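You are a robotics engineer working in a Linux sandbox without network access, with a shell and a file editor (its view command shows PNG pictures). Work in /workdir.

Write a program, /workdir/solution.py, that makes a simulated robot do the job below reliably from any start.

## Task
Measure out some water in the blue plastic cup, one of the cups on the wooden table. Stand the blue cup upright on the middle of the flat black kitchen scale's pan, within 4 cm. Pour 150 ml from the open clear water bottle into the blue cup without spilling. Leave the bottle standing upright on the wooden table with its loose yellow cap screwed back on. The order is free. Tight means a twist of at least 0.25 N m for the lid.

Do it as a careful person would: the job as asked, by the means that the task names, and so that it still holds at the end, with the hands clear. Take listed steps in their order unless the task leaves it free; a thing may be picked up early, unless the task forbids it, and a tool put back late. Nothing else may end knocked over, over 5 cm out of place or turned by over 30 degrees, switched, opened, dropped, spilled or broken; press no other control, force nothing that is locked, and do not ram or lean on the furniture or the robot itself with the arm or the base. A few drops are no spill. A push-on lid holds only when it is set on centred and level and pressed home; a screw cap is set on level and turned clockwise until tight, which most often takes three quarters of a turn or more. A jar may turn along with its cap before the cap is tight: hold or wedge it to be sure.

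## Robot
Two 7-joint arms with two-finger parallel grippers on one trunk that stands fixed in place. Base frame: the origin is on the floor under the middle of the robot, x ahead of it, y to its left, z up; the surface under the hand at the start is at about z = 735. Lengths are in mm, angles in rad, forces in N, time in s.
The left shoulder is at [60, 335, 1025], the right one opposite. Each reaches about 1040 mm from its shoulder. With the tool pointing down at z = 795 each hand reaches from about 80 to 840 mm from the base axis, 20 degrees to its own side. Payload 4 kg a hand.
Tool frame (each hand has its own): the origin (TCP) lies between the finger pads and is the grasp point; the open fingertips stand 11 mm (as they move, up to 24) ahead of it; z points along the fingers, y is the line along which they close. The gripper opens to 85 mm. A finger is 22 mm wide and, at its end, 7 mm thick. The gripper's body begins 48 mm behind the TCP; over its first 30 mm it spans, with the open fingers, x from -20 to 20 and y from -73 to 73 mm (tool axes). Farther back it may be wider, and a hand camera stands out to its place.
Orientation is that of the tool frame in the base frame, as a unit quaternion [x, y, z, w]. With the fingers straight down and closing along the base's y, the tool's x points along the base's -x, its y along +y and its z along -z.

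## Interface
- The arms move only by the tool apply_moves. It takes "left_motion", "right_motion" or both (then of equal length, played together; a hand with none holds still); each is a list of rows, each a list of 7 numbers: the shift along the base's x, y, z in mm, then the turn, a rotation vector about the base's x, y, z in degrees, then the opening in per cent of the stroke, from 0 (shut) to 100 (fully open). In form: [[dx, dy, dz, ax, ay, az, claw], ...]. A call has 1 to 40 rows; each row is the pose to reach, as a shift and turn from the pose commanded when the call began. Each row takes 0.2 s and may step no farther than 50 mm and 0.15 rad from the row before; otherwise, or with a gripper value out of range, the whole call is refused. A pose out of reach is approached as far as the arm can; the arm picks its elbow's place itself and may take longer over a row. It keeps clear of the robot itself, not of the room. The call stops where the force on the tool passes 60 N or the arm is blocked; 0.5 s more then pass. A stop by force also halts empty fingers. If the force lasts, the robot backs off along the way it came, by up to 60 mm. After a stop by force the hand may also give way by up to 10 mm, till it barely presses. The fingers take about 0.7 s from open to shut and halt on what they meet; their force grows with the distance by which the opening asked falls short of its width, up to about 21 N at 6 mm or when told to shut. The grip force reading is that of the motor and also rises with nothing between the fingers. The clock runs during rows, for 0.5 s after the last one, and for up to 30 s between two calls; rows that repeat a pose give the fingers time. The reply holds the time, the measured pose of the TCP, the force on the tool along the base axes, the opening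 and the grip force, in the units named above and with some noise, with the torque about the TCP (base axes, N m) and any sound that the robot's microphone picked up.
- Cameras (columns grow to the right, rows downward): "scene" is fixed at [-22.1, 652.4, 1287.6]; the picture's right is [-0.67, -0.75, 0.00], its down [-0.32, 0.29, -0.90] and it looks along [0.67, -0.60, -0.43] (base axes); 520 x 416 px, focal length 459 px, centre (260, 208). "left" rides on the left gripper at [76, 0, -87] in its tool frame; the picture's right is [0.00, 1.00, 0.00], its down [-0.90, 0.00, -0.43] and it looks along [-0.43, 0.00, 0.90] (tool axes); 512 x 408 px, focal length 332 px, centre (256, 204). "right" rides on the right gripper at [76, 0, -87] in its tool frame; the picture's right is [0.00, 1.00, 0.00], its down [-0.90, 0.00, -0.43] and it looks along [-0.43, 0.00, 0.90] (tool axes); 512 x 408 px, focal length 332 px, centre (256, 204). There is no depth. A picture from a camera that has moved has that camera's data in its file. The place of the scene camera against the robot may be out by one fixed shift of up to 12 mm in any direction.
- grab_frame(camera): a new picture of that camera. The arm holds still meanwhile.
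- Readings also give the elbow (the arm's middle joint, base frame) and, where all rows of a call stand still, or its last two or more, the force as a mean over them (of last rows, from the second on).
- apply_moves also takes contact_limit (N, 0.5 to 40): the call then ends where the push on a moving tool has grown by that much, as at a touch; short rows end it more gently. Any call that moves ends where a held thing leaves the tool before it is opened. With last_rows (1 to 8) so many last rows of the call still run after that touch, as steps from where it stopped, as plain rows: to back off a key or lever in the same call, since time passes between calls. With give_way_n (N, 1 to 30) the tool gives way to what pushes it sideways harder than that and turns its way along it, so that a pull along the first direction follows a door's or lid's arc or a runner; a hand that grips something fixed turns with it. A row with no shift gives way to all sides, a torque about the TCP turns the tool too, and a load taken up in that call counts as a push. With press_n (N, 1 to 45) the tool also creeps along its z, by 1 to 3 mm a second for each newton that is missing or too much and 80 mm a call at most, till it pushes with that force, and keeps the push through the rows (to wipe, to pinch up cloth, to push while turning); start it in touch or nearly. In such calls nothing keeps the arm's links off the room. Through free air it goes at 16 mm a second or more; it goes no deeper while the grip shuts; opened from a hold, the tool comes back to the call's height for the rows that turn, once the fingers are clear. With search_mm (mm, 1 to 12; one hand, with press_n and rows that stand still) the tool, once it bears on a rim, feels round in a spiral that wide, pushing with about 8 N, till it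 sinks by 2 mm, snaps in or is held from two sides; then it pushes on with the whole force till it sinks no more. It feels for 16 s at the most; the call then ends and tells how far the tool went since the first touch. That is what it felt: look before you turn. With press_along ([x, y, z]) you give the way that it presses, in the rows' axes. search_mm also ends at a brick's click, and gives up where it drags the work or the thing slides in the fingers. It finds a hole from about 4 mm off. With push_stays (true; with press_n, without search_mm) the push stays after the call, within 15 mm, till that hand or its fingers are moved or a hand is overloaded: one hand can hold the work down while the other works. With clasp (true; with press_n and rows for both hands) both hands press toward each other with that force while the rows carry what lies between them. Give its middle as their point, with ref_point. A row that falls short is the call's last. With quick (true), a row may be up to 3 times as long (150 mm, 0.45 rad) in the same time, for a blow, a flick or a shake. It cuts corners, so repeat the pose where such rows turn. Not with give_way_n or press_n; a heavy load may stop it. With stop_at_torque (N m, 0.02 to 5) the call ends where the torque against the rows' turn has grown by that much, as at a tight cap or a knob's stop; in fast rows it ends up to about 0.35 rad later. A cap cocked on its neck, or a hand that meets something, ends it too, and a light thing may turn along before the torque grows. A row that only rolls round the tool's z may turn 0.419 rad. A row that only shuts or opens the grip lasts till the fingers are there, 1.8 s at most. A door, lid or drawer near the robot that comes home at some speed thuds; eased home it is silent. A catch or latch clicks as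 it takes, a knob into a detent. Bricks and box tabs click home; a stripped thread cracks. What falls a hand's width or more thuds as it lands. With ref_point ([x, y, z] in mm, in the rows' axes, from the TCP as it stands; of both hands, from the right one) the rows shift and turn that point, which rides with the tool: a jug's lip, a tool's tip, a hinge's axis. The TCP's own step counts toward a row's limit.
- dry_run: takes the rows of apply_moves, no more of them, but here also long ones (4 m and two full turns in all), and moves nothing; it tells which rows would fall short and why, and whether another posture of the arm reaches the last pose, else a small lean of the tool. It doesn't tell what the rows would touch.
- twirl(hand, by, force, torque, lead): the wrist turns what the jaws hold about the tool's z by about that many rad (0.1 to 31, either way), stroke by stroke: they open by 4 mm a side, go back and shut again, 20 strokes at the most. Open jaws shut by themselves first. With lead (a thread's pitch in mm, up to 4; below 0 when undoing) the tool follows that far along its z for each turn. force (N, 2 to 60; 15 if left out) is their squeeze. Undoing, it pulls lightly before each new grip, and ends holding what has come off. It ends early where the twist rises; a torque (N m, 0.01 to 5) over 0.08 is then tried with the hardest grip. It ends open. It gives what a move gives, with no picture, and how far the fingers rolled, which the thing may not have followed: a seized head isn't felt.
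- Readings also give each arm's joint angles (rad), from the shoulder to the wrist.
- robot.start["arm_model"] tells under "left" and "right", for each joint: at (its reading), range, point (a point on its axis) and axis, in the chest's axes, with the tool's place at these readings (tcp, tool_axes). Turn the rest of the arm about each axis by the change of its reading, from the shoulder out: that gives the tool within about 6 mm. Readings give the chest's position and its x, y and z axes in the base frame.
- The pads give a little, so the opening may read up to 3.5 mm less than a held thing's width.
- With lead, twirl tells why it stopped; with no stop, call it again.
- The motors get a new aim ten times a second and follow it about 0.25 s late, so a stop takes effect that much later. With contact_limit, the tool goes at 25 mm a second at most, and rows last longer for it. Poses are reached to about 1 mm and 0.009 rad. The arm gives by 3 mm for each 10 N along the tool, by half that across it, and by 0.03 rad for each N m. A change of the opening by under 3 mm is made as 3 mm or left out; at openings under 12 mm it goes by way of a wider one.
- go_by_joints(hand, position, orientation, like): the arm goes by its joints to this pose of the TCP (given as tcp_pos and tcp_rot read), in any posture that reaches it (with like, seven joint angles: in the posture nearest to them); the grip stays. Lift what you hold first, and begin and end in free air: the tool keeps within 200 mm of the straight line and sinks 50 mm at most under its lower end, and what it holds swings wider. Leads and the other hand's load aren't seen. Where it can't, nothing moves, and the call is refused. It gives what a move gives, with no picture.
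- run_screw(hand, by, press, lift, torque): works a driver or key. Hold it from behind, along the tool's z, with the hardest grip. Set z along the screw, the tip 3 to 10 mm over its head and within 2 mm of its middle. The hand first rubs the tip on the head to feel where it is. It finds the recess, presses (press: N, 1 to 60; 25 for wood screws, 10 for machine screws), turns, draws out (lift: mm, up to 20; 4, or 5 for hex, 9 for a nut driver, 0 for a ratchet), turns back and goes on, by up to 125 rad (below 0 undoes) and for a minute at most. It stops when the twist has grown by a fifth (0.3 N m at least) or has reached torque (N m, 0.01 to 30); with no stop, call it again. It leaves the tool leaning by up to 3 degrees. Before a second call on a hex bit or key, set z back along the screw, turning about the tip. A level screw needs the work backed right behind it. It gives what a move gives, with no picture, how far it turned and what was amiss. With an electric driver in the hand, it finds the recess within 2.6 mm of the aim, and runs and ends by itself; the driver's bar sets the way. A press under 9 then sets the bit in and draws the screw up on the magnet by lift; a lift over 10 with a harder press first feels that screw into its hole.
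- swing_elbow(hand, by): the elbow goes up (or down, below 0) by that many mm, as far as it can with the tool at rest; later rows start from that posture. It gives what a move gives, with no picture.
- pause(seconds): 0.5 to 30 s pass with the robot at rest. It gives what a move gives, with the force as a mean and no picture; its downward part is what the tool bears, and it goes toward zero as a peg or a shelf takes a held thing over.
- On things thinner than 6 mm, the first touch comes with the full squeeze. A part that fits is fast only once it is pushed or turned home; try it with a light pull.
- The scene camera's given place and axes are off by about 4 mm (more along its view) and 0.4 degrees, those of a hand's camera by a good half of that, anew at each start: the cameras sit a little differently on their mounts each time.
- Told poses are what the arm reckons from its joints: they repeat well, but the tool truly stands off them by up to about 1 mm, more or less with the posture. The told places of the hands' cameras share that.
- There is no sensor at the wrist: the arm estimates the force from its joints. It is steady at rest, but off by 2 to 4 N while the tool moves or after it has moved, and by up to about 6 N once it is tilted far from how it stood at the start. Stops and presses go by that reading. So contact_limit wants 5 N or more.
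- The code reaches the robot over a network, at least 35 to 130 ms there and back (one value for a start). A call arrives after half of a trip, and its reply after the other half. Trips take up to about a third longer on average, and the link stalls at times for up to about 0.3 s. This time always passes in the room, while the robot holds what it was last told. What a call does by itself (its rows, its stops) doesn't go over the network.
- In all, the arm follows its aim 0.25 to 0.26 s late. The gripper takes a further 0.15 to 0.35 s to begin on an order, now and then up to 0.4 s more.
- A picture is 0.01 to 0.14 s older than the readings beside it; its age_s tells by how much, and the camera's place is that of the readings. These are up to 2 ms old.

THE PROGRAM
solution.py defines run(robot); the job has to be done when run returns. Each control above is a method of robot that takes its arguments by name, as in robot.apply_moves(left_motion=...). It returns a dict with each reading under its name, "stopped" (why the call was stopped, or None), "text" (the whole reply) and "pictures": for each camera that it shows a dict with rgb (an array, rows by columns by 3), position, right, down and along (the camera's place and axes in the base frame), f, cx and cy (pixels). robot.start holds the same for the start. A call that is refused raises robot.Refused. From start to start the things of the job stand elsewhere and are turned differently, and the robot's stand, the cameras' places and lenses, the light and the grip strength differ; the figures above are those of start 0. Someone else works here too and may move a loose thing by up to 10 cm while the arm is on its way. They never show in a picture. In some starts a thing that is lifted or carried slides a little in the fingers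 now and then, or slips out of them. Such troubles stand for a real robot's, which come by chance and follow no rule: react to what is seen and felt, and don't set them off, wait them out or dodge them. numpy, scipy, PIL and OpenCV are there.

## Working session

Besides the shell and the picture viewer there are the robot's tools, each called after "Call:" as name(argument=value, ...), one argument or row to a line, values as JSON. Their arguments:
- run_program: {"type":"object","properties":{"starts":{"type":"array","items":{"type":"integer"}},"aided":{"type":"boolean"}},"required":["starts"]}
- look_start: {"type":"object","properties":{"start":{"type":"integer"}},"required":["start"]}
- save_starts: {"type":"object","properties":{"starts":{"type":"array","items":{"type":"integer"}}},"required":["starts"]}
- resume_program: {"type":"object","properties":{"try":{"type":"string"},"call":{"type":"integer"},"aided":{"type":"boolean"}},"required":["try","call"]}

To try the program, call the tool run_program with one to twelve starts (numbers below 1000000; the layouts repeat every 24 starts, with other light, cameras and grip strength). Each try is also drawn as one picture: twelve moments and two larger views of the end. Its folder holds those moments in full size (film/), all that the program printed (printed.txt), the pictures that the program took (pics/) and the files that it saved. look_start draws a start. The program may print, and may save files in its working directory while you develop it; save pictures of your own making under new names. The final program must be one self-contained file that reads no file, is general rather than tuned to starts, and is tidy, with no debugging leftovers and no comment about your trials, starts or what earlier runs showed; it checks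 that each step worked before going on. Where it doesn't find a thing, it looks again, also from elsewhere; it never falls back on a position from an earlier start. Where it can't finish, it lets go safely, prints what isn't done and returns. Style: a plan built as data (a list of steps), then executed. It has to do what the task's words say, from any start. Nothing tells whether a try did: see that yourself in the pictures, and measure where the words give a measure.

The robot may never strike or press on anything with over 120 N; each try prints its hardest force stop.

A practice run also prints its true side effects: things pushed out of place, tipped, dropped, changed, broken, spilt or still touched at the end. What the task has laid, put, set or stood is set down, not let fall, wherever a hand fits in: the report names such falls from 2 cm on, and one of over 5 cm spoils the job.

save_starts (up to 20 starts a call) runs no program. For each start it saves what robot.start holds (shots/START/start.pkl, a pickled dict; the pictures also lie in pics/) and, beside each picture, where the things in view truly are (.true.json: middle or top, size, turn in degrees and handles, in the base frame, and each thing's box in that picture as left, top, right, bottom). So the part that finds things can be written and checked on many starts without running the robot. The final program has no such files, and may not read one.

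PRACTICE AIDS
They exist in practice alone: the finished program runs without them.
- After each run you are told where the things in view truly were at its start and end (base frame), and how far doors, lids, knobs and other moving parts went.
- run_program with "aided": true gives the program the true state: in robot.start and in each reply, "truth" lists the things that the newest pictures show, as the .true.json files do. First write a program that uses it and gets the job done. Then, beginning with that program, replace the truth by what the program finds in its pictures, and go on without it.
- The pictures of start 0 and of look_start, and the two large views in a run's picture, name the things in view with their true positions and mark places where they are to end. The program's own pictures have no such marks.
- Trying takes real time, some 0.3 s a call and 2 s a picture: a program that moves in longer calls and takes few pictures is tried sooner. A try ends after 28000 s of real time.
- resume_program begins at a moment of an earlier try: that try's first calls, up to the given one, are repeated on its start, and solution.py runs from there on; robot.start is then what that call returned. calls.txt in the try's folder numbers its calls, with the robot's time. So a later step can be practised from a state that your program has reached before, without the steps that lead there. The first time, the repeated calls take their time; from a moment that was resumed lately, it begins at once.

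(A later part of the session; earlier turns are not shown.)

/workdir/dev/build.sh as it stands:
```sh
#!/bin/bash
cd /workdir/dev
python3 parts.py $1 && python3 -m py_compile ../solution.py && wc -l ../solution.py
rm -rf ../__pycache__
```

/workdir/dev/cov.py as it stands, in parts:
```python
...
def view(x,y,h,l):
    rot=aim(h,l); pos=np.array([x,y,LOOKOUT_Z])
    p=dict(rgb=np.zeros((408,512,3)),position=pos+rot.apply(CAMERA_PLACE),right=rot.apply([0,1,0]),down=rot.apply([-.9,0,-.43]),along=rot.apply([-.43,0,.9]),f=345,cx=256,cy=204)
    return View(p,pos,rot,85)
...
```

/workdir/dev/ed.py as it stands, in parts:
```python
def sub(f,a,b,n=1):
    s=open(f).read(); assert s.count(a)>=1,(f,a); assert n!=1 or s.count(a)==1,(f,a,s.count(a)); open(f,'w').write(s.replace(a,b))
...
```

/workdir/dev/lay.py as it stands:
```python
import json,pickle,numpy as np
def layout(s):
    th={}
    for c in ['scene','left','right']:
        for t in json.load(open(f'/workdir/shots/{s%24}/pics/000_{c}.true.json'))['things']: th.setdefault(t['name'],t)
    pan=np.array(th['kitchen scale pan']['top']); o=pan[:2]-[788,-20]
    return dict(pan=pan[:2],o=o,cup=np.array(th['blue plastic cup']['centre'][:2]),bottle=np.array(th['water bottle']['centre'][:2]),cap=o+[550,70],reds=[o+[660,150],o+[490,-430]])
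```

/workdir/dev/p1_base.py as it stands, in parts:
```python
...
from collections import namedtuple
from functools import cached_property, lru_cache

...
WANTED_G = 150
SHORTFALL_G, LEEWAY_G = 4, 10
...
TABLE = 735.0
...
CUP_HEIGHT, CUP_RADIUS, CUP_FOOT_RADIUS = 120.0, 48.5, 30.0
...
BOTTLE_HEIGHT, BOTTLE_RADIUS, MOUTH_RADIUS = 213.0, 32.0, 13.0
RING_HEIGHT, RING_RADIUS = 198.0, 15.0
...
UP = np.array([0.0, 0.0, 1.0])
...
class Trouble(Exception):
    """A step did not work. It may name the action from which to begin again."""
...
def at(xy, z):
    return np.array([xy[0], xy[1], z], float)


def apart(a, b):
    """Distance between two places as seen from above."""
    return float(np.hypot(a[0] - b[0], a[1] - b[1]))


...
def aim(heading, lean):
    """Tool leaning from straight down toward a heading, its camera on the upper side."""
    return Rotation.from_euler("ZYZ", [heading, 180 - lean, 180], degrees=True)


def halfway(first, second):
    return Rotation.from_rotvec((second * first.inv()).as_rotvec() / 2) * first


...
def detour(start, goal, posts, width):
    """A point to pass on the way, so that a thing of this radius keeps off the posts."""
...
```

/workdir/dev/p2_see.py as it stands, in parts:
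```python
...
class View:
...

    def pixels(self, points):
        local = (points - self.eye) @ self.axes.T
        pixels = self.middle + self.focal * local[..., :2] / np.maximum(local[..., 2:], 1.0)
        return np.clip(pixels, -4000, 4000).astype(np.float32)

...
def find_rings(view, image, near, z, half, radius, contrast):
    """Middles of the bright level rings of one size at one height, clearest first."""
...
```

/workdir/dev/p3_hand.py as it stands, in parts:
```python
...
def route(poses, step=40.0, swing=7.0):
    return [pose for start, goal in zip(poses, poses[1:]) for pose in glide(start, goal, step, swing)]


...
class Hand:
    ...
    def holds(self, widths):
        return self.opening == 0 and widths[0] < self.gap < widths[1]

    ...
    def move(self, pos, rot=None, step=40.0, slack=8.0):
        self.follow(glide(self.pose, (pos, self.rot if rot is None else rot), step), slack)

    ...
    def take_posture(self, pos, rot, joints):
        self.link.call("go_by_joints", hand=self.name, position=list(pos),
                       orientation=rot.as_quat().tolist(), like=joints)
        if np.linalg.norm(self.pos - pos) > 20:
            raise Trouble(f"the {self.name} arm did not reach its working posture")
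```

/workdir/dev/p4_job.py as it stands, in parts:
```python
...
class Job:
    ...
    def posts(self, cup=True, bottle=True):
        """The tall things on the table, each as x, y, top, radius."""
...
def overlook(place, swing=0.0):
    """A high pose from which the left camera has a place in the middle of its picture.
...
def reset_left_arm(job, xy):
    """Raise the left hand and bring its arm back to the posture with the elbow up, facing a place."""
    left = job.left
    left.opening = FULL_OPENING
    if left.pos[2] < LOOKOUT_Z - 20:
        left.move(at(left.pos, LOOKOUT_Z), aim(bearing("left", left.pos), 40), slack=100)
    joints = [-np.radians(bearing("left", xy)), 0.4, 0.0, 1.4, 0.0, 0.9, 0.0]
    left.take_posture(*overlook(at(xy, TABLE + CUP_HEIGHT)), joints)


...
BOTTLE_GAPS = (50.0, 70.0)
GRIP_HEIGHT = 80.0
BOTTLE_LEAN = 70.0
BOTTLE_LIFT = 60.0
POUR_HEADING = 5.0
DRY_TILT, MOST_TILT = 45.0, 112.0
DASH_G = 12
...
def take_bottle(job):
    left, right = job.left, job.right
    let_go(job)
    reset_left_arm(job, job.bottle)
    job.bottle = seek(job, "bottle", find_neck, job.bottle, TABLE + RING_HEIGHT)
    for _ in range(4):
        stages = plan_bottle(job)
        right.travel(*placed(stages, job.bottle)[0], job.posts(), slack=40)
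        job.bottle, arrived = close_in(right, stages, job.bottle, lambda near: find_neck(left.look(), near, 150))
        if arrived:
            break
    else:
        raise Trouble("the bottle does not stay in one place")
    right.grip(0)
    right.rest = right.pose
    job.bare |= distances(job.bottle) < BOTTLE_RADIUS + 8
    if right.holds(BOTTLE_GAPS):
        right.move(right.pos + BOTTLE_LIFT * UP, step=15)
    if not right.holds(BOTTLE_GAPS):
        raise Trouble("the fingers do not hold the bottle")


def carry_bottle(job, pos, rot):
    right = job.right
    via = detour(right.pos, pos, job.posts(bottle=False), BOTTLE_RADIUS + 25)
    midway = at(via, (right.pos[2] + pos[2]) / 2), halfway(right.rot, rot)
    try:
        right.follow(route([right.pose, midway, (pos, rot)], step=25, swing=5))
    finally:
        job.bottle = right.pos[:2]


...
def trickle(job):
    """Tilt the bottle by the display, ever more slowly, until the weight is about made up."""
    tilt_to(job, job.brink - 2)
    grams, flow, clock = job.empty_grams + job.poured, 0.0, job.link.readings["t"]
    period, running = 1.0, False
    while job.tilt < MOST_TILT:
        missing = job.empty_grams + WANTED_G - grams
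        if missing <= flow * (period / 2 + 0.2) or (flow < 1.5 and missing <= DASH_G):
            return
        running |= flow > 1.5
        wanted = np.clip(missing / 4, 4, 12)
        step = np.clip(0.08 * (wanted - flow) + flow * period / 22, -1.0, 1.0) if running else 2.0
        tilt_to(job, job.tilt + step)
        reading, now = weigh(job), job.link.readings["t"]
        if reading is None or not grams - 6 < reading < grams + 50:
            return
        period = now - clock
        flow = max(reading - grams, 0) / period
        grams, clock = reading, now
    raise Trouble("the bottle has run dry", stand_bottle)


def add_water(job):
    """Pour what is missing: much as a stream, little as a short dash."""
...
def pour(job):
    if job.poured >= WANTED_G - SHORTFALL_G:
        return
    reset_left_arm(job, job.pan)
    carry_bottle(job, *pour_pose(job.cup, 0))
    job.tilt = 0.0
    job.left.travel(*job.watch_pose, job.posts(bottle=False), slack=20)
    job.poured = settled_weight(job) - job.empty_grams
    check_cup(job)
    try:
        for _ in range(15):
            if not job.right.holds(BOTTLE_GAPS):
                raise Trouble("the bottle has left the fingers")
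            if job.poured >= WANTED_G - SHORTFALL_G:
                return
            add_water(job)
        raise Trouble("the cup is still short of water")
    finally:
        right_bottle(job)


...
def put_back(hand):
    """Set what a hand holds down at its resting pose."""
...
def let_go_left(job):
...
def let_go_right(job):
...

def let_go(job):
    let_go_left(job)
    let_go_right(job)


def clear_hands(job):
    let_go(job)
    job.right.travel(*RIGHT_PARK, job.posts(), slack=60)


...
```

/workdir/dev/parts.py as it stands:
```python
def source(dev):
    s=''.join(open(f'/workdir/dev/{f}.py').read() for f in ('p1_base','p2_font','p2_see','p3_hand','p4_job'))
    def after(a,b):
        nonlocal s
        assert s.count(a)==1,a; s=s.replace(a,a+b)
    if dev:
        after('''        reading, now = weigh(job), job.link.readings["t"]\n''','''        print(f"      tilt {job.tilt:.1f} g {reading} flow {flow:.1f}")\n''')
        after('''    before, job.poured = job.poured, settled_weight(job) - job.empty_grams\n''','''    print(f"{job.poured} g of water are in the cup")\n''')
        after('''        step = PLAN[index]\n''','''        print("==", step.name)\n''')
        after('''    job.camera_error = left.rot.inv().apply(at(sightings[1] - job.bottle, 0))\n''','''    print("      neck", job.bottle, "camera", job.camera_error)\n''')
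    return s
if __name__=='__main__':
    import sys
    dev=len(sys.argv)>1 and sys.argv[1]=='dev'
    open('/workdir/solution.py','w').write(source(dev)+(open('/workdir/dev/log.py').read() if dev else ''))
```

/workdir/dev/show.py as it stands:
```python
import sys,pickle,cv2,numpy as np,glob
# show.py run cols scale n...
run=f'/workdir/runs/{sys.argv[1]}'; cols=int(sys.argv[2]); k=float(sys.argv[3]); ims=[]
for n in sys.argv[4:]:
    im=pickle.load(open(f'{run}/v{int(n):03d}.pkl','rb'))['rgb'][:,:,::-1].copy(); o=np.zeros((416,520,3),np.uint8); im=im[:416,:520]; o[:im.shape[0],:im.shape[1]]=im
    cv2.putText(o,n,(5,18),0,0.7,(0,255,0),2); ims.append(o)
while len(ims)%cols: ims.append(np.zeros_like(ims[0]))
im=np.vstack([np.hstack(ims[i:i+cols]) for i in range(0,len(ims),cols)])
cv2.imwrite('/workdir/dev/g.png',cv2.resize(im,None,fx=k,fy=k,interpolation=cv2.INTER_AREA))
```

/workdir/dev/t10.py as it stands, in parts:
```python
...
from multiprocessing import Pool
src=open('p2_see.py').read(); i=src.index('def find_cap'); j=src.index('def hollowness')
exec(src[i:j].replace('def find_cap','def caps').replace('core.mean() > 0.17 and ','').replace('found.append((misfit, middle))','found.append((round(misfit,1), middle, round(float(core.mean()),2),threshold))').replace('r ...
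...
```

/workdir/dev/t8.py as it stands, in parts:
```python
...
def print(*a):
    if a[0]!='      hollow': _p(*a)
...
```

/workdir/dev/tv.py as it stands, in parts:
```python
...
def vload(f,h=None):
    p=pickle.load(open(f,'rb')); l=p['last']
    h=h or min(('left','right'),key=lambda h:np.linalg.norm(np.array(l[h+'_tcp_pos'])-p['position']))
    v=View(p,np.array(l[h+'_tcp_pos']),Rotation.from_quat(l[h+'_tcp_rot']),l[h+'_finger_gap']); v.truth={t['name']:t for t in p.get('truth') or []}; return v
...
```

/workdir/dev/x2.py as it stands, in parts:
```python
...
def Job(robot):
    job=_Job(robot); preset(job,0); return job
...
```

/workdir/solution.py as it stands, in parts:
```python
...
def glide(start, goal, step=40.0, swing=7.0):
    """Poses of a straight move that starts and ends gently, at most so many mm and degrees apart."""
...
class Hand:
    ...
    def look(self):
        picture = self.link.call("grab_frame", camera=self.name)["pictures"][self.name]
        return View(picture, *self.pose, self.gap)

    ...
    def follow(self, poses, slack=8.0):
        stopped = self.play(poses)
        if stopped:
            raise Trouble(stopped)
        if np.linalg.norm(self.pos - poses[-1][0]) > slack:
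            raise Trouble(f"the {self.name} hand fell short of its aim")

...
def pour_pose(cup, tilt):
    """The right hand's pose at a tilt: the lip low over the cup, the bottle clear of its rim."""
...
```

View /workdir/dev/g.png

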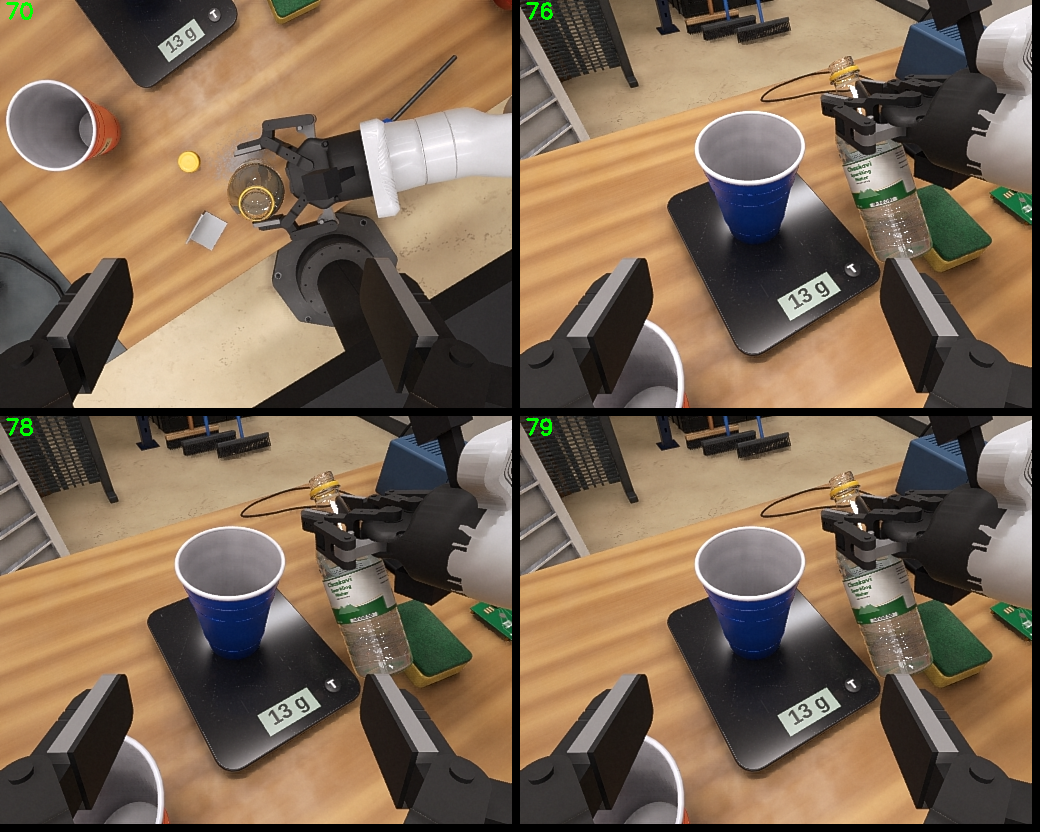

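```bash
cd /workdir/runs/025_start74; cut -c1-230 log.txt | awk '/== pick up the cap/{f=1} f' | head -70; cat /workdir/dev/mkres.py; cat /workdir/dev/x4.py | head -40
```

```text
== pick up the cap
157 apply L 21  t 186.2 [518.8, -83.2, 1125.2] gap 85.2 F [-0.9, 0.7, -0.8] q [ 0.7  0.3 -0.1  1.5  0.   0.7 -0. ] e [ 150  263 1430]  
158 go_by L 0  t 189.0 [563.6, 58.6, 1124.9] gap 85.2 F [0.9, -0.9, -1.5] q [ 0.5  0.4  0.   1.1 -0.   1.4  0. ] e [ 218  250 1407]  
159 apply L 1  t 189.8 [582.7, 46.7, 1124.9] gap 85.2 F [0.8, 0.3, -1.3] q [ 0.5  0.5  0.   1.  -0.   1.4  0. ] e [ 240  236 1393]  
160 look left  [water [520.0, -82.0, 842.0] 0]
161 dry every row is in reach
162 apply L 23  t 195.4 [548.6, 68.3, 895.5] gap 60.5 F [1.6, -0.4, -0.2] q [ 0.3  0.7 -0.4  1.3  0.3  1.1  1.6] e [ 333  256 1336]  
163 apply L 1  t 196.2 [547.4, 67.4, 895.2] gap 60.5 F [0.3, -1.3, 0.9] q [ 0.3  0.7 -0.4  1.3  0.3  1.1  1.6] e [ 331  254 1337]  
164 look left  [water [520.0, -82.0, 841.0] 0]
165 apply L 5  t 197.9 [547.8, 73.3, 827.1] gap 60.5 F [1.3, -1.2, 0.3] q [ 0.3  0.8 -0.3  1.4  0.3  1.   1.6] e [ 356  246 1312]  
166 look left 
167 apply L 3  t 199.3 [547.0, 72.5, 789.8] gap 60.5 F [0.6, -0.4, 1.0] q [ 0.3  0.9 -0.3  1.4  0.3  0.9  1.6] e [ 369  241 1296]  
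168 look left  [water [520.0, -82.0, 842.0] 0]
169 apply L 2  t 200.4 [547.5, 73.0, 760.9] gap 60.5 F [0.8, -1.9, -0.4] q [ 0.3  0.9 -0.3  1.4  0.3  0.8  1.6] e [ 380  235 1281]  
170 look left  [water [520.0, -82.0, 841.0] 0]
171 apply L 2  t 202.2 [547.5, 73.1, 760.7] gap 31.2 F [0.7, -1.8, -0.6] q [ 0.3  0.9 -0.3  1.4  0.3  0.8  1.6] e [ 380  235 1281]  
172 apply L 14  t 205.5 [547.9, 73.2, 991.8] gap 0.0 F [0.3, -1.1, -2.5] q [ 0.3  0.7 -0.4  1.2  0.3  1.4  1.7] e [ 307  267 1360] stopped in row 14 (left hand): the held thing left the tool; the commanded pose is now the {'heard'
Could not pick up the cap: stopped in row 14 (left hand): the held thing left the tool; the commanded pose is now the measured one
== pick up the cap
173 apply L 2  t 207.1 [548.1, 73.2, 992.0] gap 30.0 F [-0.4, -1.2, 0.1] q [ 0.3  0.7 -0.4  1.2  0.3  1.4  1.7] e [ 307  267 1360]  
174 apply L 3  t 208.3 [547.8, 73.3, 1027.5] gap 30.0 F [-0.1, -0.4, -0.1] q [ 0.3  0.6 -0.4  1.1  0.2  1.5  1.7] e [ 301  267 1364]  
175 apply L 24  t 213.6 [547.2, 73.5, 1124.7] gap 85.2 F [0.8, 0.8, -1.2] q [ 0.3  0.1 -0.2  1.7  0.   0.6  0. ] e [ 109  319 1443]  
176 go_by L 0  t 216.6 [564.0, 63.8, 1125.4] gap 85.2 F [0.1, -0.3, -0.7] q [ 0.5  0.4 -0.   1.1  0.   1.4  0. ] e [ 221  256 1407]  
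177 apply L 1  t 217.3 [583.5, 52.5, 1124.8] gap 85.2 F [-2.1, -0.1, -0.7] q [ 0.5  0.5 -0.   1.   0.   1.4 -0. ] e [ 240  244 1395]  
178 look left  [water [520.0, -82.0, 842.0] 0]
179 apply L 9  t 219.9 [554.1, 73.7, 1125.0] gap 85.2 F [0.2, -1.0, -0.9] q [ 0.7  0.4  0.2  1.2  0.2  1.3 -0.8] e [ 187  227 1412]  
180 look left 
181 apply L 18  t 224.2 [550.4, 66.6, 1124.9] gap 85.2 F [-0.4, 0.9, -1.6] q [ 0.2  0.4 -0.2  1.1 -0.2  1.3  0.8] e [ 225  294 1410]  
182 look left 
183 apply L 11  t 227.2 [500.2, 119.3, 1125.1] gap 85.2 F [1.0, -0.4, 0.4] q [ 0.4  0.1 -0.1  1.7  0.1  0.9 -0.2] e [  84  325 1445]  
184 look left 
185 dry every row is in reach
186 apply L 14  t 231.1 [621.6, 369.5, 895.8] gap 60.5 F [-0.2, -6.4, 0.5] q [ 0.   0.7  0.1  1.3 -0.1  1.1  0.1] e [ 339  332 1340]  
187 apply L 1  t 231.9 [621.1, 369.3, 895.4] gap 60.5 F [2.5, -13.2, 4.0] q [ 0.   0.7  0.1  1.3 -0.1  1.1  0.1] e [ 340  333 1339]  
188 look left  [lid [620.0, 370.0, 751.0] 90]
Could not pick up the cap: it was lost from sight on the way in
== pick up the cap
189 apply L 8  t 234.3 [620.5, 374.6, 1023.9] gap 59.3 F [2.4, -5.1, -2.7] q [-0.   0.6  0.1  1.  -0.1  1.5  0.1] e [ 313  342 1361]  
190 apply L 9  t 236.7 [619.8, 377.7, 1126.6] gap 85.2 F [-0.6, 0.3, 0.9] q [ 0.   0.1  0.1  1.7 -0.1  0.6  0.1] e [ 118  335 1442]  
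191 go_by L 0  t 239.7 [639.5, 374.9, 1125.0] gap 85.2 F [0.3, -0.7, 0.5] q [-0.1  0.5  0.   1.  -0.   1.4  0. ] e [ 247  350 1401]  
192 apply L 2  t 240.6 [626.3, 373.8, 1124.9] gap 85.2 F [1.2, -0.2, -0.9] q [-0.1  0.4  0.   1.2 -0.   1.2  0. ] e [ 207  347 1419]  
193 look left 
194 apply L 9  t 243.2 [626.0, 377.9, 1125.2] gap 85.2 F [1.3, -2.5, 2.1] q [ 0.2  0.4  0.2  1.1  0.2  1.3 -0.8] e [ 235  307 1407]  
195 look left  [water [520.0, -82.0, 841.0] 0]
196 apply L 18  t 247.6 [626.3, 369.6, 1124.9] gap 85.2 F [-0.7, -0.7, -0.7] q [-0.3  0.4 -0.2  1.1 -0.2  1.3  0.8] e [ 228  389 1406]  
197 look left  [water [520.0, -82.0, 842.0] 0]
198 apply L 11  t 250.5 [499.7, 119.2, 1125.0] gap 85.2 F [-0.2, 1.8, -0.1] q [ 0.2  0.1 -0.3  1.7  0.1  0.9 -0.2] e [  88  330 1445]  
199 look left 
200 dry every row is in reach
201 apply L 14  t 254.5 [621.1, 370.7, 895.2] gap 60.5 F [-0.8, -4.4, 1.5] q [-0.1  0.7 -0.1  1.3  0.1  1.1 -0. ] e [ 337  364 1340]  
202 apply L 1  t 255.3 [620.5, 369.5, 896.1] gap 60.5 F [-0.4, -9.5, 2.7] q [-0.1  0.7 -0.1  1.3  0.1  1.1 -0. ] e [ 336  367 1340]  
203 look left 
Could not pick up the cap: it was lost from sight on the way in
== pick up the cap
204 apply L 8  t 257.6 [620.1, 375.0, 1025.3] gap 60.0 F [1.9, -3.8, -0.6] q [-0.1  0.6 -0.1  1.   0.   1.5  0. ] e [ 307  368 1363]  
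205 apply L 9  t 260.0 [619.9, 375.4, 1125.8] gap 84.7 F [-1.1, -1.0, -2.1] q [-0.2  0.1 -0.1  1.7  0.   0.6 -0. ] e [ 118  346 1441]  
206 go_by L 0  t 262.9 [639.0, 373.5, 1124.4] gap 84.7 F [2.2, -1.6, 1.3] q [-0.1  0.5 -0.   1.   0.   1.4  0. ] e [ 247  353 1401]  
207 apply L 2  t 264.0 [627.1, 373.6, 1125.1] gap 84.7 F [1.5, -0.6, -0.1] q [-0.1  0.4 -0.   1.2  0.   1.2  0. ] e [ 208  351 1418]  
208 look left 
209 apply L 9  t 266.6 [625.6, 377.0, 1125.2] gap 84.7 F [-1.1, -1.6, 2.5] q [ 0.1  0.4  0.2  1.1  0.2  1.3 -0.8] e [ 234  310 1407]  
210 look left  [water [520.0, -82.0, 841.0] 0]
211 apply L 18  t 270.9 [626.2, 368.2, 1125.2] gap 84.7 F [-0.1, 0.0, -1.1] q [-0.3  0.4 -0.2  1.1 -0.2  1.4  0.8] e [ 229  394 1405]  
212 look left  [water [520.0, -82.0, 842.0] 0]
213 apply L 11  t 273.9 [499.7, 119.9, 1125.4] gap 84.7 F [-0.6, 0.1, -0.8] q [ 0.2  0.1 -0.3  1.7  0.1  0.9 -0.2] e [  87  331 1445]  
214 look left 
215 dry every row is in reach
216 apply L 14  t 277.7 [621.0, 370.7, 895.4] gap 60.0 F [-1.4, -5.9, 3.0] q [-0.1  0.7 -0.1  1.3  0.1  1.1 -0.1] e [ 337  369 1339]  
217 apply L 1  t 278.4 [621.4, 370.4, 895.0] gap 60.0 F [-0.3, -7.3, 2.6] q [-0.1  0.7 -0.1  1.3  0.1  1.1 -0. ] e [ 337  370 1339]  
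218 look left 
Could not pick up the cap: it was lost from sight on the way in
# mkres.py run bottle_x bottle_y : resume build starting at take_cap
from tv import *
import re
run=sys.argv[1]; L=layout(int(run.split('start')[1])); TM=grid((650,-100),TABLE,400,5.0); bare=np.zeros(TM.shape[:2],bool)
for f in sorted(glob.glob(f'/workdir/runs/{run}/v*.pkl'))[:4]:
    v=vload(f); bare|=v.sample(v.wood,TM)>0.5
bare|=np.linalg.norm(TM[...,:2]-L['bottle'],axis=-1)<40
LAY=dict(pan=L['pan'].tolist(),reds=[r.tolist() for r in L['reds']],cap=L['cap'].tolist(),bottle=[float(sys.argv[2]),float(sys.argv[3])],bare=bare.astype(int).tolist())
import parts; s=parts.source(True)
assert s.count('    index = 0\n')==1
s=s.replace('    index = 0\n','    index = FIRST\n')+f'\nLAY={LAY}\n'+open('/workdir/dev/x2.py').read()+''.join(open(f'/workdir/dev/{x}').read() for x in sys.argv[4:])+open('/workdir/dev/log.py').read()
open('/workdir/solution.py','w').write(s)
def run(robot):
    job=Job(robot); left=job.left
    def cup():
        o=job.link.call('grab_frame',camera='left')
        for t in o['truth']:
            if 'blue' in t['name']: return np.array(t['centre']),t.get('tilt')
        return None,None
    xy=np.array([1007.,53.]); home=np.array([945.,120.])
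    for lean,depth,slant in ((70,0,11),(70,-6,11),(70,-3,11),(70,0,11),(70,3,11),(70,6,11),(70,0,5),(70,0,17),(70,-6,17),(60,-2,11),(60,2,11),(60,6,11),(50,2,11),(50,6,11),(50,10,11)):
        heading=bearing('left',xy)+0
        rot = turn(level(heading), slant) * aim(heading, lean)
        pinch = 46.5 * level(heading - 90) + (TABLE + CUP_HEIGHT - depth) * UP
        st=placed([(pinch - back * rot.apply(UP) + up * UP, rot) for back, up in ((50, 70), (15, 32), (0, 0))],xy)
        left.opening=38
        try:
            for p in st: left.move(*p,step=25,slack=15)
            short=left.pos-st[-1][0]
            c0,t0=cup()
            left.grip(0); g0=left.gap; c1,t1=cup(); p=left.pos+at(home-xy,0); xy0=xy; xy=home
            left.move(left.pos+45*UP,step=15); left.move(p+45*UP+[-100,-50,0],step=25); left.move(p+45*UP,step=25); g1=left.gap; c2,t2=cup()
            left.set_down(p[2],0.5); dz=left.pos[2]-p[2]; left.grip(38); left.move(left.pos+st[1][0]-st[2][0]); left.move(left.pos+st[0][0]-st[1][0]); c3,t3=cup()
            f=lambda c,xy: None if c is None else (c-at(xy,795)).round().astype(int).tolist()
            print(lean,depth,slant,'short',short.round(),'before',f(c0,xy0),t0,'grip',g0,f(c1,xy0),t1,'lift',g1,f(c2,xy),t2,'down',round(dz),'after',f(c3,xy))
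            if c3 is not None: xy=c3[:2]
            reset_left_arm(job,xy)
        except Trouble as e: print(lean,depth,e); break
```

```bash
cd /workdir/runs; for r in 025_start81 025_start75; do echo $r; grep -n -B9 -A6 "lost from sight" $r/log.txt | cut -c1-200; done
```

```text
025_start81
18-15 go_by L 0  t 36.7 [709.8, 147.0, 1124.9] gap 85.1 F [-0.2, 0.9, -0.7] q [ 0.3  0.4  0.1  1.3 -0.1  0.7  0.1] e [ 218  280 1411]  
19-16 apply L 1  t 37.5 [707.8, 146.7, 1125.2] gap 85.1 F [-0.3, 2.4, 1.2] q [ 0.3  0.4  0.1  1.3 -0.1  0.7  0.1] e [ 216  279 1413]  
20-17 look left 
21-18 apply L 8  t 39.8 [780.6, 65.2, 961.4] gap 38.1 F [-0.6, -0.3, 1.3] q [ 0.6  1.   0.3  0.7  0.1  1.1 -0.3] e [ 355  146 1263]  
22-19 apply L 1  t 40.6 [779.3, 66.0, 960.4] gap 38.1 F [-0.5, 0.1, 1.7] q [ 0.6  1.   0.3  0.7  0.1  1.1 -0.3] e [ 354  147 1264]  
23-20 look left 
24-21 apply L 5  t 42.3 [796.5, 69.8, 891.5] gap 38.1 F [-1.6, 0.7, 0.7] q [ 0.6  1.1  0.3  0.7  0.1  1.  -0.3] e [ 375  141 1230]  
25-22 look left  [blue  [754.0, 180.0, 795.0] 0]
26-23 apply L 5  t 44.2 [781.1, 64.9, 961.6] gap 38.1 F [-0.3, -0.1, -0.9] q [ 0.6  1.   0.3  0.7  0.1  1.1 -0.3] e [ 355  147 1263]  
27:Could not pick up the blue cup: it was lost from sight on the way in
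28-== pick up the blue cup
29-24 apply L 5  t 45.8 [763.4, 59.9, 1027.6] gap 38.1 F [-0.5, -1.5, 0.7] q [ 0.6  0.9  0.3  0.6  0.1  1.3 -0.3] e [ 341  152 1282]  
30-25 apply L 6  t 47.5 [763.2, 59.7, 1124.3] gap 85.1 F [-1.5, -0.8, -0.7] q [ 0.4  0.6  0.1  1.  -0.1  0.9  0.1] e [ 283  238 1369]  
31-26 go_by L 0  t 49.3 [709.7, 146.7, 1125.3] gap 85.1 F [-0.7, -0.1, -0.9] q [ 0.3  0.4  0.1  1.3 -0.1  0.7  0.1] e [ 218  279 1412]  
32-27 apply L 1  t 50.1 [708.6, 146.7, 1124.3] gap 85.1 F [0.1, 0.0, -0.2] q [ 0.4  0.4  0.1  1.3 -0.1  0.7  0.1] e [ 216  277 1412]  
33-28 look left 
025_start75
16-13 go_by L 0  t 33.2 [821.3, 189.4, 1124.6] gap 85.1 F [1.2, 0.4, -1.2] q [ 0.3  0.7  0.2  0.9 -0.2  0.9  0.1] e [ 313  264 1354]  
17-14 apply L 1  t 34.0 [821.0, 188.2, 1125.8] gap 85.1 F [1.4, -2.6, -2.7] q [ 0.3  0.7  0.2  0.9 -0.2  0.9  0.1] e [ 313  262 1354]  
18-15 look left 
19-16 apply L 8  t 36.6 [887.8, 114.8, 954.6] gap 38.5 F [-0.2, -2.1, 0.6] q [ 0.5  1.1  0.5  0.7 -0.1  0.8 -0.3] e [ 384  145 1220]  
20-17 apply L 1  t 37.4 [888.5, 117.5, 956.1] gap 38.5 F [-0.5, 0.2, -2.5] q [ 0.5  1.1  0.5  0.7 -0.1  0.8 -0.3] e [ 384  147 1221]  
21-18 look left 
22-19 apply L 5  t 39.3 [911.6, 121.8, 891.3] gap 38.5 F [0.0, 0.2, -0.4] q [ 0.5  1.2  0.5  0.6 -0.1  0.8 -0.3] e [ 410  151 1176]  
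23-20 look left  [blue  [844.0, 125.0, 795.0] 0]
24-21 apply L 5  t 41.2 [888.5, 117.9, 955.9] gap 38.5 F [1.0, 1.1, -1.7] q [ 0.5  1.1  0.5  0.7 -0.1  0.8 -0.3] e [ 385  148 1221]  
25:Could not pick up the blue cup: it was lost from sight on the way in
26-== pick up the blue cup
27-22 apply L 5  t 42.8 [862.4, 111.5, 1027.3] gap 38.5 F [-1.1, -0.5, -1.5] q [ 0.6  1.   0.5  0.7 -0.1  0.9 -0.3] e [ 359  151 1260]  
28-23 apply L 4  t 44.9 [863.1, 111.3, 1123.9] gap 85.1 F [0.8, -0.2, -2.0] q [ 0.3  0.9  0.3  0.5 -0.3  1.1  0.1] e [ 373  232 1288]  
29-24 go_by L 0  t 46.8 [821.5, 188.0, 1125.0] gap 85.1 F [-0.2, -1.0, -2.3] q [ 0.3  0.7  0.3  0.9 -0.2  0.9  0.1] e [ 313  262 1354]  
30-25 apply L 1  t 48.3 [821.1, 188.9, 1124.7] gap 85.1 F [1.1, 0.8, -1.0] q [ 0.3  0.7  0.3  0.9 -0.2  0.9  0.1] e [ 314  259 1353]  
31-26 look left 
```

```bash
cd /workdir/dev; cat x2.py; cat tv.py; cat > x5.py <<'E'
def run(robot):
    job=Job(robot); right=job.right; right.opening=0
    job.cup=np.array([842.,-16.]); job.other_cups=[np.array([710.,150.]),np.array([540.,-430.])]
    pos,rot=pour_pose(job.cup,0); start=right.pose
    right.look()
    n=12
    for k in range(1,n+1):
        p=start[0]+(pos-start[0])*k/n; r=Rotation.from_rotvec((rot*start[1].inv()).as_rotvec()*k/n)*start[1]
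        right.follow(glide(right.pose,(p,r),25,5))
        right.look()
        if k in (4,8,12): job.left.look()
E
cat > mkx.py <<'E'
import sys,parts
open('/workdir/solution.py','w').write(parts.source(False)+''.join(open(f'/workdir/dev/{x}').read() for x in sys.argv[1:])+open('/workdir/dev/log.py').read())
E
python3 mkx.py x5.py
```

```text
def preset(job,s):
    L=LAY
    job.cup=np.array(L['pan'],float); job.other_cups=[np.array(x,float) for x in L['reds']]; job.panel=Panel(job.cup-[104,0],0.0,165,0.96)
    job.bottle=np.array(L['bottle'],float); job.cap=np.array(L['cap'],float); job.poured=150; job.empty_grams=13
    job.bare=np.array(L['bare'],bool); job.right.opening=0; job.right.rest=job.right.pose; job.left.opening=0
_Job=Job
def Job(robot):
    job=_Job(robot); preset(job,0); return job
FIRST=[s.action for s in PLAN].index(sight_neck)
import sys,time,pickle,glob
sys.path.insert(0,'/workdir/dev')
exec(''.join(open(f'/workdir/dev/{f}.py').read() for f in ('p1_base','p2_font','p2_see')))
from lay import layout
np.set_printoptions(precision=1,suppress=True,linewidth=200)
def view_of(d,h): return View(d['pictures'][h],np.array(d[h+'_tcp_pos']),Rotation.from_quat(d[h+'_tcp_rot']),d[h+'_finger_gap'])
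def vload(f,h=None):
    p=pickle.load(open(f,'rb')); l=p['last']
    h=h or min(('left','right'),key=lambda h:np.linalg.norm(np.array(l[h+'_tcp_pos'])-p['position']))
    v=View(p,np.array(l[h+'_tcp_pos']),Rotation.from_quat(l[h+'_tcp_rot']),l[h+'_finger_gap']); v.truth={t['name']:t for t in p.get('truth') or []}; return v
if __name__=='__main__':
  for s in range(24):
    L=layout(s); d=pickle.load(open(f'/workdir/shots/{s}/start.pkl','rb'))
    for h in ('right','left'):
        if d[h+'_tcp_pos'][1]>400: continue
        v=view_of(d,h); t=time.time(); c=np.array([700,-80.])
        cups=find_cups(v,c,480); n=find_neck(v,c,480); k=find_cap(v,c,480); p=find_panel(v,c,480)
        e=lambda a,b: '-' if a is None else str(a-b)
        print(s,h[0],'cups',[(round(min(apart(x.xy,y) for y in L['reds']+[L['cup']])),round(x.blueness,2),'B' if apart(x.xy,L['cup'])<20 else '') for x in cups],'neck',e(n,L['bottle']),'cap',e(k,L['cap']),'pan',p and (str(pan_middle(p)-L['pan']),round(p.heading),p.grams,round(p.match,2)),round(time.time()-t,1))
```

Call:
resume_program(
  try="025_start72",
  call=73,
  aided=true,
)

```text
start 72: the program ran to its end; ended at 119 s after 28 calls; force stops 0; side effects: water is still touched; picture: runs/026_start72/film.png
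truly, at the start (base frame, mm): blue plastic cup middle [861.0, 275.0, 795.0], turned 162.0 degrees; kitchen scale pan top [838.0, -20.0, 753.0], turned -90.0 degrees; water bottle middle [523.0, 6.0, 841.0], turned -110.0 degrees; wooden table extension top [764.0, -160.0, 735.0], turned -90.0 degrees; emergency stop button middle [625.0, 588.0, 1090.0], slid to 0.0 (shut 0.0, open 8.0); enable button middle [555.0, 574.0, 853.0], slid to -0.0 (shut 0.0, open 4.0); round file middle [484.0, -214.0, 747.0], turned -78.0 degrees; solder spool middle [448.0, 663.0, 750.0], turned -90.0 degrees
truly, at the end (base frame, mm): blue plastic cup middle [842.0, -16.0, 813.0], turned 136.0 degrees; kitchen scale pan top [840.0, -20.0, 753.0], turned -89.0 degrees; water bottle middle [827.0, -143.0, 842.0], turned -160.0 degrees; wooden table extension top [764.0, -160.0, 735.0], turned -90.0 degrees; brass wool tip cleaner middle [890.0, -215.0, 750.0], turned -90.0 degrees; kitchen scale tare button middle [737.0, -77.0, 754.0], slid to -0.0 (shut 0.0, open 2.0); sponge middle [729.0, -196.0, 751.0]; kitchen scale middle [822.0, -20.0, 744.0], turned -89.0 degrees; soldering iron middle [853.0, -310.0, 784.0], turned -90.0 degrees; iron rest middle [870.0, -310.0, 763.0], turned -90.0 degrees; iron cord middle [1040.0, -287.0, 742.0]; circuit board middle [710.0, -350.0, 741.0], turned -90.0 degrees; station power switch middle [887.0, -438.0, 765.0], turned to -10.0 degrees (shut -10.0, open 10.0); cup marked SPARE middle [710.0, 150.0, 795.0], turned -90.0 degrees; lid middle [600.0, 70.0, 741.0], turned -90.0 degrees; soldering station middle [960.0, -465.0, 782.0], turned -90.0 degrees
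truly, parts that move: emergency stop button slides from 0 (shut) to 8 (open) mm: 0 at the start, 0 to 0 on the way, 0 at the end; enable button slides from 0 (shut) to 4 (open) mm: -0 at the start, -0 to -0 on the way, -0 at the end; kitchen scale tare button slides from 0 (shut) to 2 (open) mm: -0 at the start, -0 to -0 on the way, -0 at the end; station power switch turns from -10 (shut) to 10 (open) degrees: -10 at the start, -10 to -10 on the way, -10 at the end
```

```bash
cd /workdir/dev; cut -c1-150 ../runs/026_start72/log.txt; python3 show.py 026_start72 5 0.5 1 3 5 7 9 12 14 16 18 21 23 25 27 19 28
```

```text
1 look right  [blue  [840.0, -16.0, 813.0] 0] [kitch [838.0, -20.0, 753.0] None] [water [521.0, 4.0, 842.0] 1] [lid [600.0, 70.0, 741.0] 0]
2 apply R 2  t 107.1 [549.1, -3.1, 876.8] gap 60.8 F [0.0, 2.2, 5.6] q [-0.5  1.4 -1.1  2.1  0.3 -0.4  1.1] e [ 407 -548 1122]  
3 look right  [water [546.0, -7.0, 843.0] 3]
4 apply R 2  t 108.1 [578.4, -17.7, 875.5] gap 61.2 F [-0.8, 1.1, 2.4] q [-0.5  1.3 -1.1  2.1  0.3 -0.5  1.1] e [ 408 -544 1128]  
5 look right  [water [573.0, -21.0, 843.0] 7]
6 apply R 2  t 109.2 [604.7, -29.9, 875.9] gap 60.8 F [3.0, 0.4, -3.1] q [-0.5  1.3 -1.1  2.1  0.2 -0.5  1.1] e [ 410 -535 1139]  
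7 look right  [water [599.0, -33.0, 845.0] 7]
8 apply R 2  t 110.2 [630.7, -41.6, 876.6] gap 60.8 F [3.1, -0.3, -3.3] q [-0.5  1.3 -1.1  2.   0.2 -0.6  1.1] e [ 413 -525 1146]  
9 look right  [water [625.0, -44.0, 845.0] 8]
10 look left 
11 apply R 2  t 111.3 [657.4, -55.9, 875.7] gap 60.8 F [2.5, 2.6, -1.9] q [-0.5  1.3 -1.1  2.   0.1 -0.7  1.1] e [ 416 -520 1146]  
12 look right  [water [651.0, -57.0, 844.0] 8]
13 apply R 2  t 112.3 [685.2, -67.7, 876.9] gap 60.8 F [3.4, 1.6, -4.6] q [-0.4  1.3 -1.   2.   0.  -0.7  1. ] e [ 420 -505 1156]  
14 look right  [water [679.0, -69.0, 845.0] 8]
15 apply R 2  t 113.3 [711.5, -79.4, 875.5] gap 60.8 F [0.7, 0.7, -1.2] q [-0.4  1.3 -1.   1.9 -0.  -0.8  1. ] e [ 425 -494 1154]  
16 look right  [blue  [841.0, -16.0, 813.0] 0] [kitch [839.0, -20.0, 753.0] None] [water [701.0, -83.0, 844.0] 13]
17 apply R 2  t 114.3 [738.8, -95.1, 875.5] gap 60.1 F [-0.6, -0.9, -1.9] q [-0.4  1.3 -1.   1.9 -0.1 -0.9  1. ] e [ 431 -481 1156]  
18 look right  [blue  [842.0, -16.0, 813.0] 0] [kitch [840.0, -20.0, 753.0] None] [water [724.0, -100.0, 844.0] 24]
19 look left 
20 apply R 2  t 115.4 [765.5, -105.9, 875.1] gap 59.2 F [-0.3, -2.8, -4.4] q [-0.3  1.3 -1.   1.8 -0.2 -0.9  1. ] e [ 436 -462 1160]  
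21 look right  [water [747.0, -111.0, 844.0] 33]
22 apply R 2  t 116.4 [792.5, -118.2, 876.2] gap 58.8 F [2.6, -1.3, -2.5] q [-0.3  1.3 -1.   1.7 -0.2 -0.9  1.1] e [ 441 -449 1158]  
23 look right  [water [771.0, -122.0, 845.0] 39]
24 apply R 2  t 117.4 [819.4, -131.9, 874.9] gap 58.4 F [3.5, -0.3, -2.4] q [-0.2  1.3 -0.9  1.7 -0.3 -1.   1.1] e [ 447 -429 1157]  
25 look right  [water [798.0, -134.0, 843.0] 37]
26 apply R 2  t 118.5 [846.0, -143.1, 874.9] gap 58.4 F [1.6, -0.7, -2.8] q [-0.2  1.3 -0.9  1.6 -0.4 -1.   1.1] e [ 453 -411 1152]  
27 look right  [water [827.0, -143.0, 842.0] 31]
28 look left 
cpu 0.3
```

View /workdir/dev/g.png

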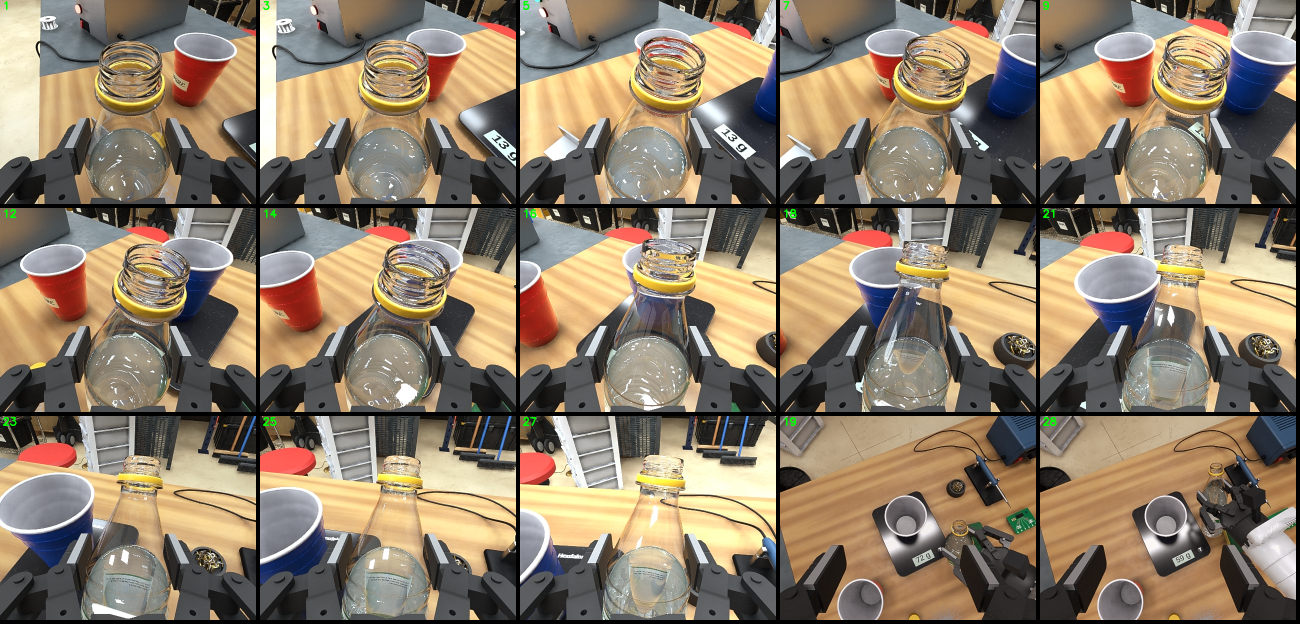

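```bash
cd /workdir/dev; cat > t13.py <<'E'
from tv import *
def sunk(view):
    pos=view.hand[0]; out=[]
    for slide in range(28,75,6):
        r=find_rings(view,view.yellow,pos,pos[2]+RING_HEIGHT-80-slide,25,RING_RADIUS,7.0)
        if r: out.append((slide,(r[0]-pos[:2]).round().tolist()))
    return out
for run in sys.argv[1:]:
    for f in sorted(glob.glob(f'/workdir/runs/{run}/v*.pkl')):
        v=vload(f)
        if 50<v.hand[2]<70 and v.hand[0][2]<960 and abs(v.hand[1].apply(UP)[2]+0.34)<0.05:
            t=time.time(); b=v.truth.get('water bottle',{}); print(f[-7:-4],'slide',b and round(v.hand[0][2]+26.5-b['centre'][2]),b.get('tilt'),sunk(v),round(time.time()-t,2))
E
python3 t13.py 026_start72
```

```text
001 slide 62 1 [(46, [-4.0, -14.0]), (52, [-1.0, -6.0]), (58, [0.0, -4.0]), (64, [3.0, 3.0]), (70, [6.0, 10.0])] 0.12
003 slide 60 3 [(58, [2.0, -4.0]), (64, [6.0, 2.0]), (70, [9.0, 9.0])] 0.12
005 slide 59 7 [(58, [6.0, -6.0]), (64, [11.0, -1.0]), (70, [16.0, 5.0])] 0.13
007 slide 57 7 [(52, [4.0, -7.0]), (58, [6.0, -6.0]), (64, [12.0, -1.0]), (70, [17.0, 3.0])] 0.09
009 slide 58 8 [(46, [7.0, -6.0]), (52, [18.0, 2.0]), (58, [5.0, -8.0]), (64, [12.0, -3.0]), (70, [18.0, 1.0])] 0.15
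012 slide 58 8 [(52, [-3.0, -10.0]), (58, [5.0, -8.0]), (64, [11.0, -4.0]), (70, [17.0, -1.0])] 0.12
014 slide 58 8 [(58, [3.0, -9.0]), (64, [10.0, -6.0]), (70, [17.0, -3.0])] 0.12
016 slide 58 13 [(58, [14.0, -3.0]), (64, [23.0, 2.0])] 0.13
018 slide 58 24 [] 0.13
021 slide 58 33 [] 0.14
023 slide 58 39 [] 0.13
025 slide 58 37 [(58, [-1.0, -2.0])] 0.1
027 slide 59 31 [] 0.14
```

```bash
cd /workdir/dev; cp p4_job.py p4_v3.txt; cp p2_see.py p2_v3.txt; cat ed.py; cat p2_font.py | cut -c1-120 | head -12; python3 - <<'E'
from ed import *
sub('p2_see.py','''    def pixels(self, points):''','''    def regard_as(self, rot):
        """Take the picture as if the hand, with all that it holds, had been turned this way."""
        pos, true_rot, gap = self.hand
        change = rot * true_rot.inv()
        self.eye, self.axes = pos + change.apply(self.eye - pos), change.apply(self.axes)
        self.hand = pos, rot, gap

    def pixels(self, points):''')
sub('p4_job.py','''def carry_bottle(job, pos, rot):
    right = job.right
    via = detour(right.pos, pos, job.posts(bottle=False), BOTTLE_RADIUS + 25)
    midway = at(via, (right.pos[2] + pos[2]) / 2), halfway(right.rot, rot)
    try:
        right.follow(route([right.pose, midway, (pos, rot)], step=25, swing=5))
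    finally:
        job.bottle = right.pos[:2]
''','''def check_hold(job):
    """The neck comes into the view of the holding hand's camera only if the bottle slides down."""
    right = job.right
    if not right.holds(BOTTLE_GAPS):
        raise Trouble("the bottle is slipping from the fingers")
    view, ring = right.look(), right.pos[2] + RING_HEIGHT - GRIP_HEIGHT
    view.regard_as(aim(0, BOTTLE_LEAN))
    if any(find_rings(view, view.yellow, right.pos, ring - slide, 30, RING_RADIUS, 7.0) for slide in range(28, 75, 6)):
        raise Trouble("the bottle has slid down in the fingers")


def carry_bottle(job, pos, rot, watchful=True):
    """Carry the bottle in short legs, so that it is not dragged along if it slides down."""
    right = job.right
    via = detour(right.pos, pos, job.posts(bottle=False), BOTTLE_RADIUS + 25)
    midway = at(via, (right.pos[2] + pos[2]) / 2), halfway(right.rot, rot)
    try:
        for pose in route([right.pose, midway, (pos, rot)], step=50, swing=14):
            if watchful:
                check_hold(job)
            right.move(*pose, step=25)
    finally:
        job.bottle = right.pos[:2]
''')
sub('p4_job.py','''        running |= flow > 1.5
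''','''        running |= flow > 1.5
        if not running and job.tilt < RUNNING_TILT:
            check_hold(job)
''')
sub('p4_job.py','DRY_TILT, MOST_TILT = 45.0, 112.0','DRY_TILT, RUNNING_TILT, MOST_TILT = 45.0, 70.0, 112.0')
sub('p4_job.py','''            if not job.right.holds(BOTTLE_GAPS):
                raise Trouble("the bottle has left the fingers")
            if job.poured >= WANTED_G - SHORTFALL_G:
                return
            add_water(job)
''','''            if job.poured >= WANTED_G - SHORTFALL_G:
                return
            check_hold(job)
            add_water(job)
''')
sub('p4_job.py','''    if right.holds(BOTTLE_GAPS):
        if apart(right.pos, right.rest[0]) > 5:
            carry_bottle(job, right.rest[0] + BOTTLE_LIFT * UP, right.rest[1])
        put_back(right)
''','''    if right.holds((MOUTH_RADIUS, BOTTLE_GAPS[1])):
        if apart(right.pos, right.rest[0]) > 5:
            right.move(right.pos + BOTTLE_LIFT * UP, step=15)
            carry_bottle(job, at(right.rest[0], right.pos[2]), right.rest[1], watchful=False)
        put_back(right)
''')
sub('p4_job.py','''    left.take_posture(*overlook(at(xy, TABLE + CUP_HEIGHT)), joints)
''','''    with suppress(Trouble):  # with the other arm in the way, it works on as it stands
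        left.take_posture(*overlook(at(xy, TABLE + CUP_HEIGHT)), joints)
''')
sub('p1_base.py','from functools','from contextlib import suppress\nfrom functools')
sub('p4_job.py','''    left, right = job.left, job.right
    let_go(job)
    reset_left_arm(job, job.bottle)''','''    left, right = job.left, job.right
    clear_hands(job)
    reset_left_arm(job, job.bottle)''')
sub('p4_job.py','''    left = job.left
    let_go(job)
    reset_left_arm(job, job.cup)''','''    left = job.left
    clear_hands(job)
    reset_left_arm(job, job.cup)''')
sub('p4_job.py','''def let_go(job):
    let_go_left(job)
    let_go_right(job)


def clear_hands(job):
    let_go(job)
''','''def clear_hands(job):
    let_go_left(job)
    let_go_right(job)
''')
E
grep -n "let_go(" p4_job.py; ./build.sh dev
```

```text
def sub(f,a,b,n=1):
    s=open(f).read(); assert s.count(a)>=1,(f,a); assert n!=1 or s.count(a)==1,(f,a,s.count(a)); open(f,'w').write(s.replace(a,b))
def block(f,start,end,new):
    s=open(f).read(); i=s.index(start); j=s.index(end,i) if end else len(s); open(f,'w').write(s[:i]+new+s[j:])

# ---------------------------------------------------------------- seeing

Cup = namedtuple("Cup", "xy blueness")
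Panel = namedtuple("Panel", "xy heading grams match")

# The scale's digits and its "g", one character to the millimetre.
FONT = """
    .++.    |    ..+     |   .+++.    |   ..++.    |      ...   |  ...+++++  |    .++.    | .++++++++  |   ..++.    |   
  .#####+   |  .+###.    | .#######.  |  +######.  |     .###.  | .########  |  .######.  | #########+ | .+######.  |  +
 .###..##+  | .#####.    | +##+++###  | +###++###. |     ####.  | +##+....   |  ###++###  | .++++.+##+ | +##+..###. | +#
 +##   +##  | +#.+##.    | ##+   +##  | ##+   .##. |    +####.  | +##        | +##.  .+.  |       .##. | ##+   .##. | ##
1456 ../solution.py
```

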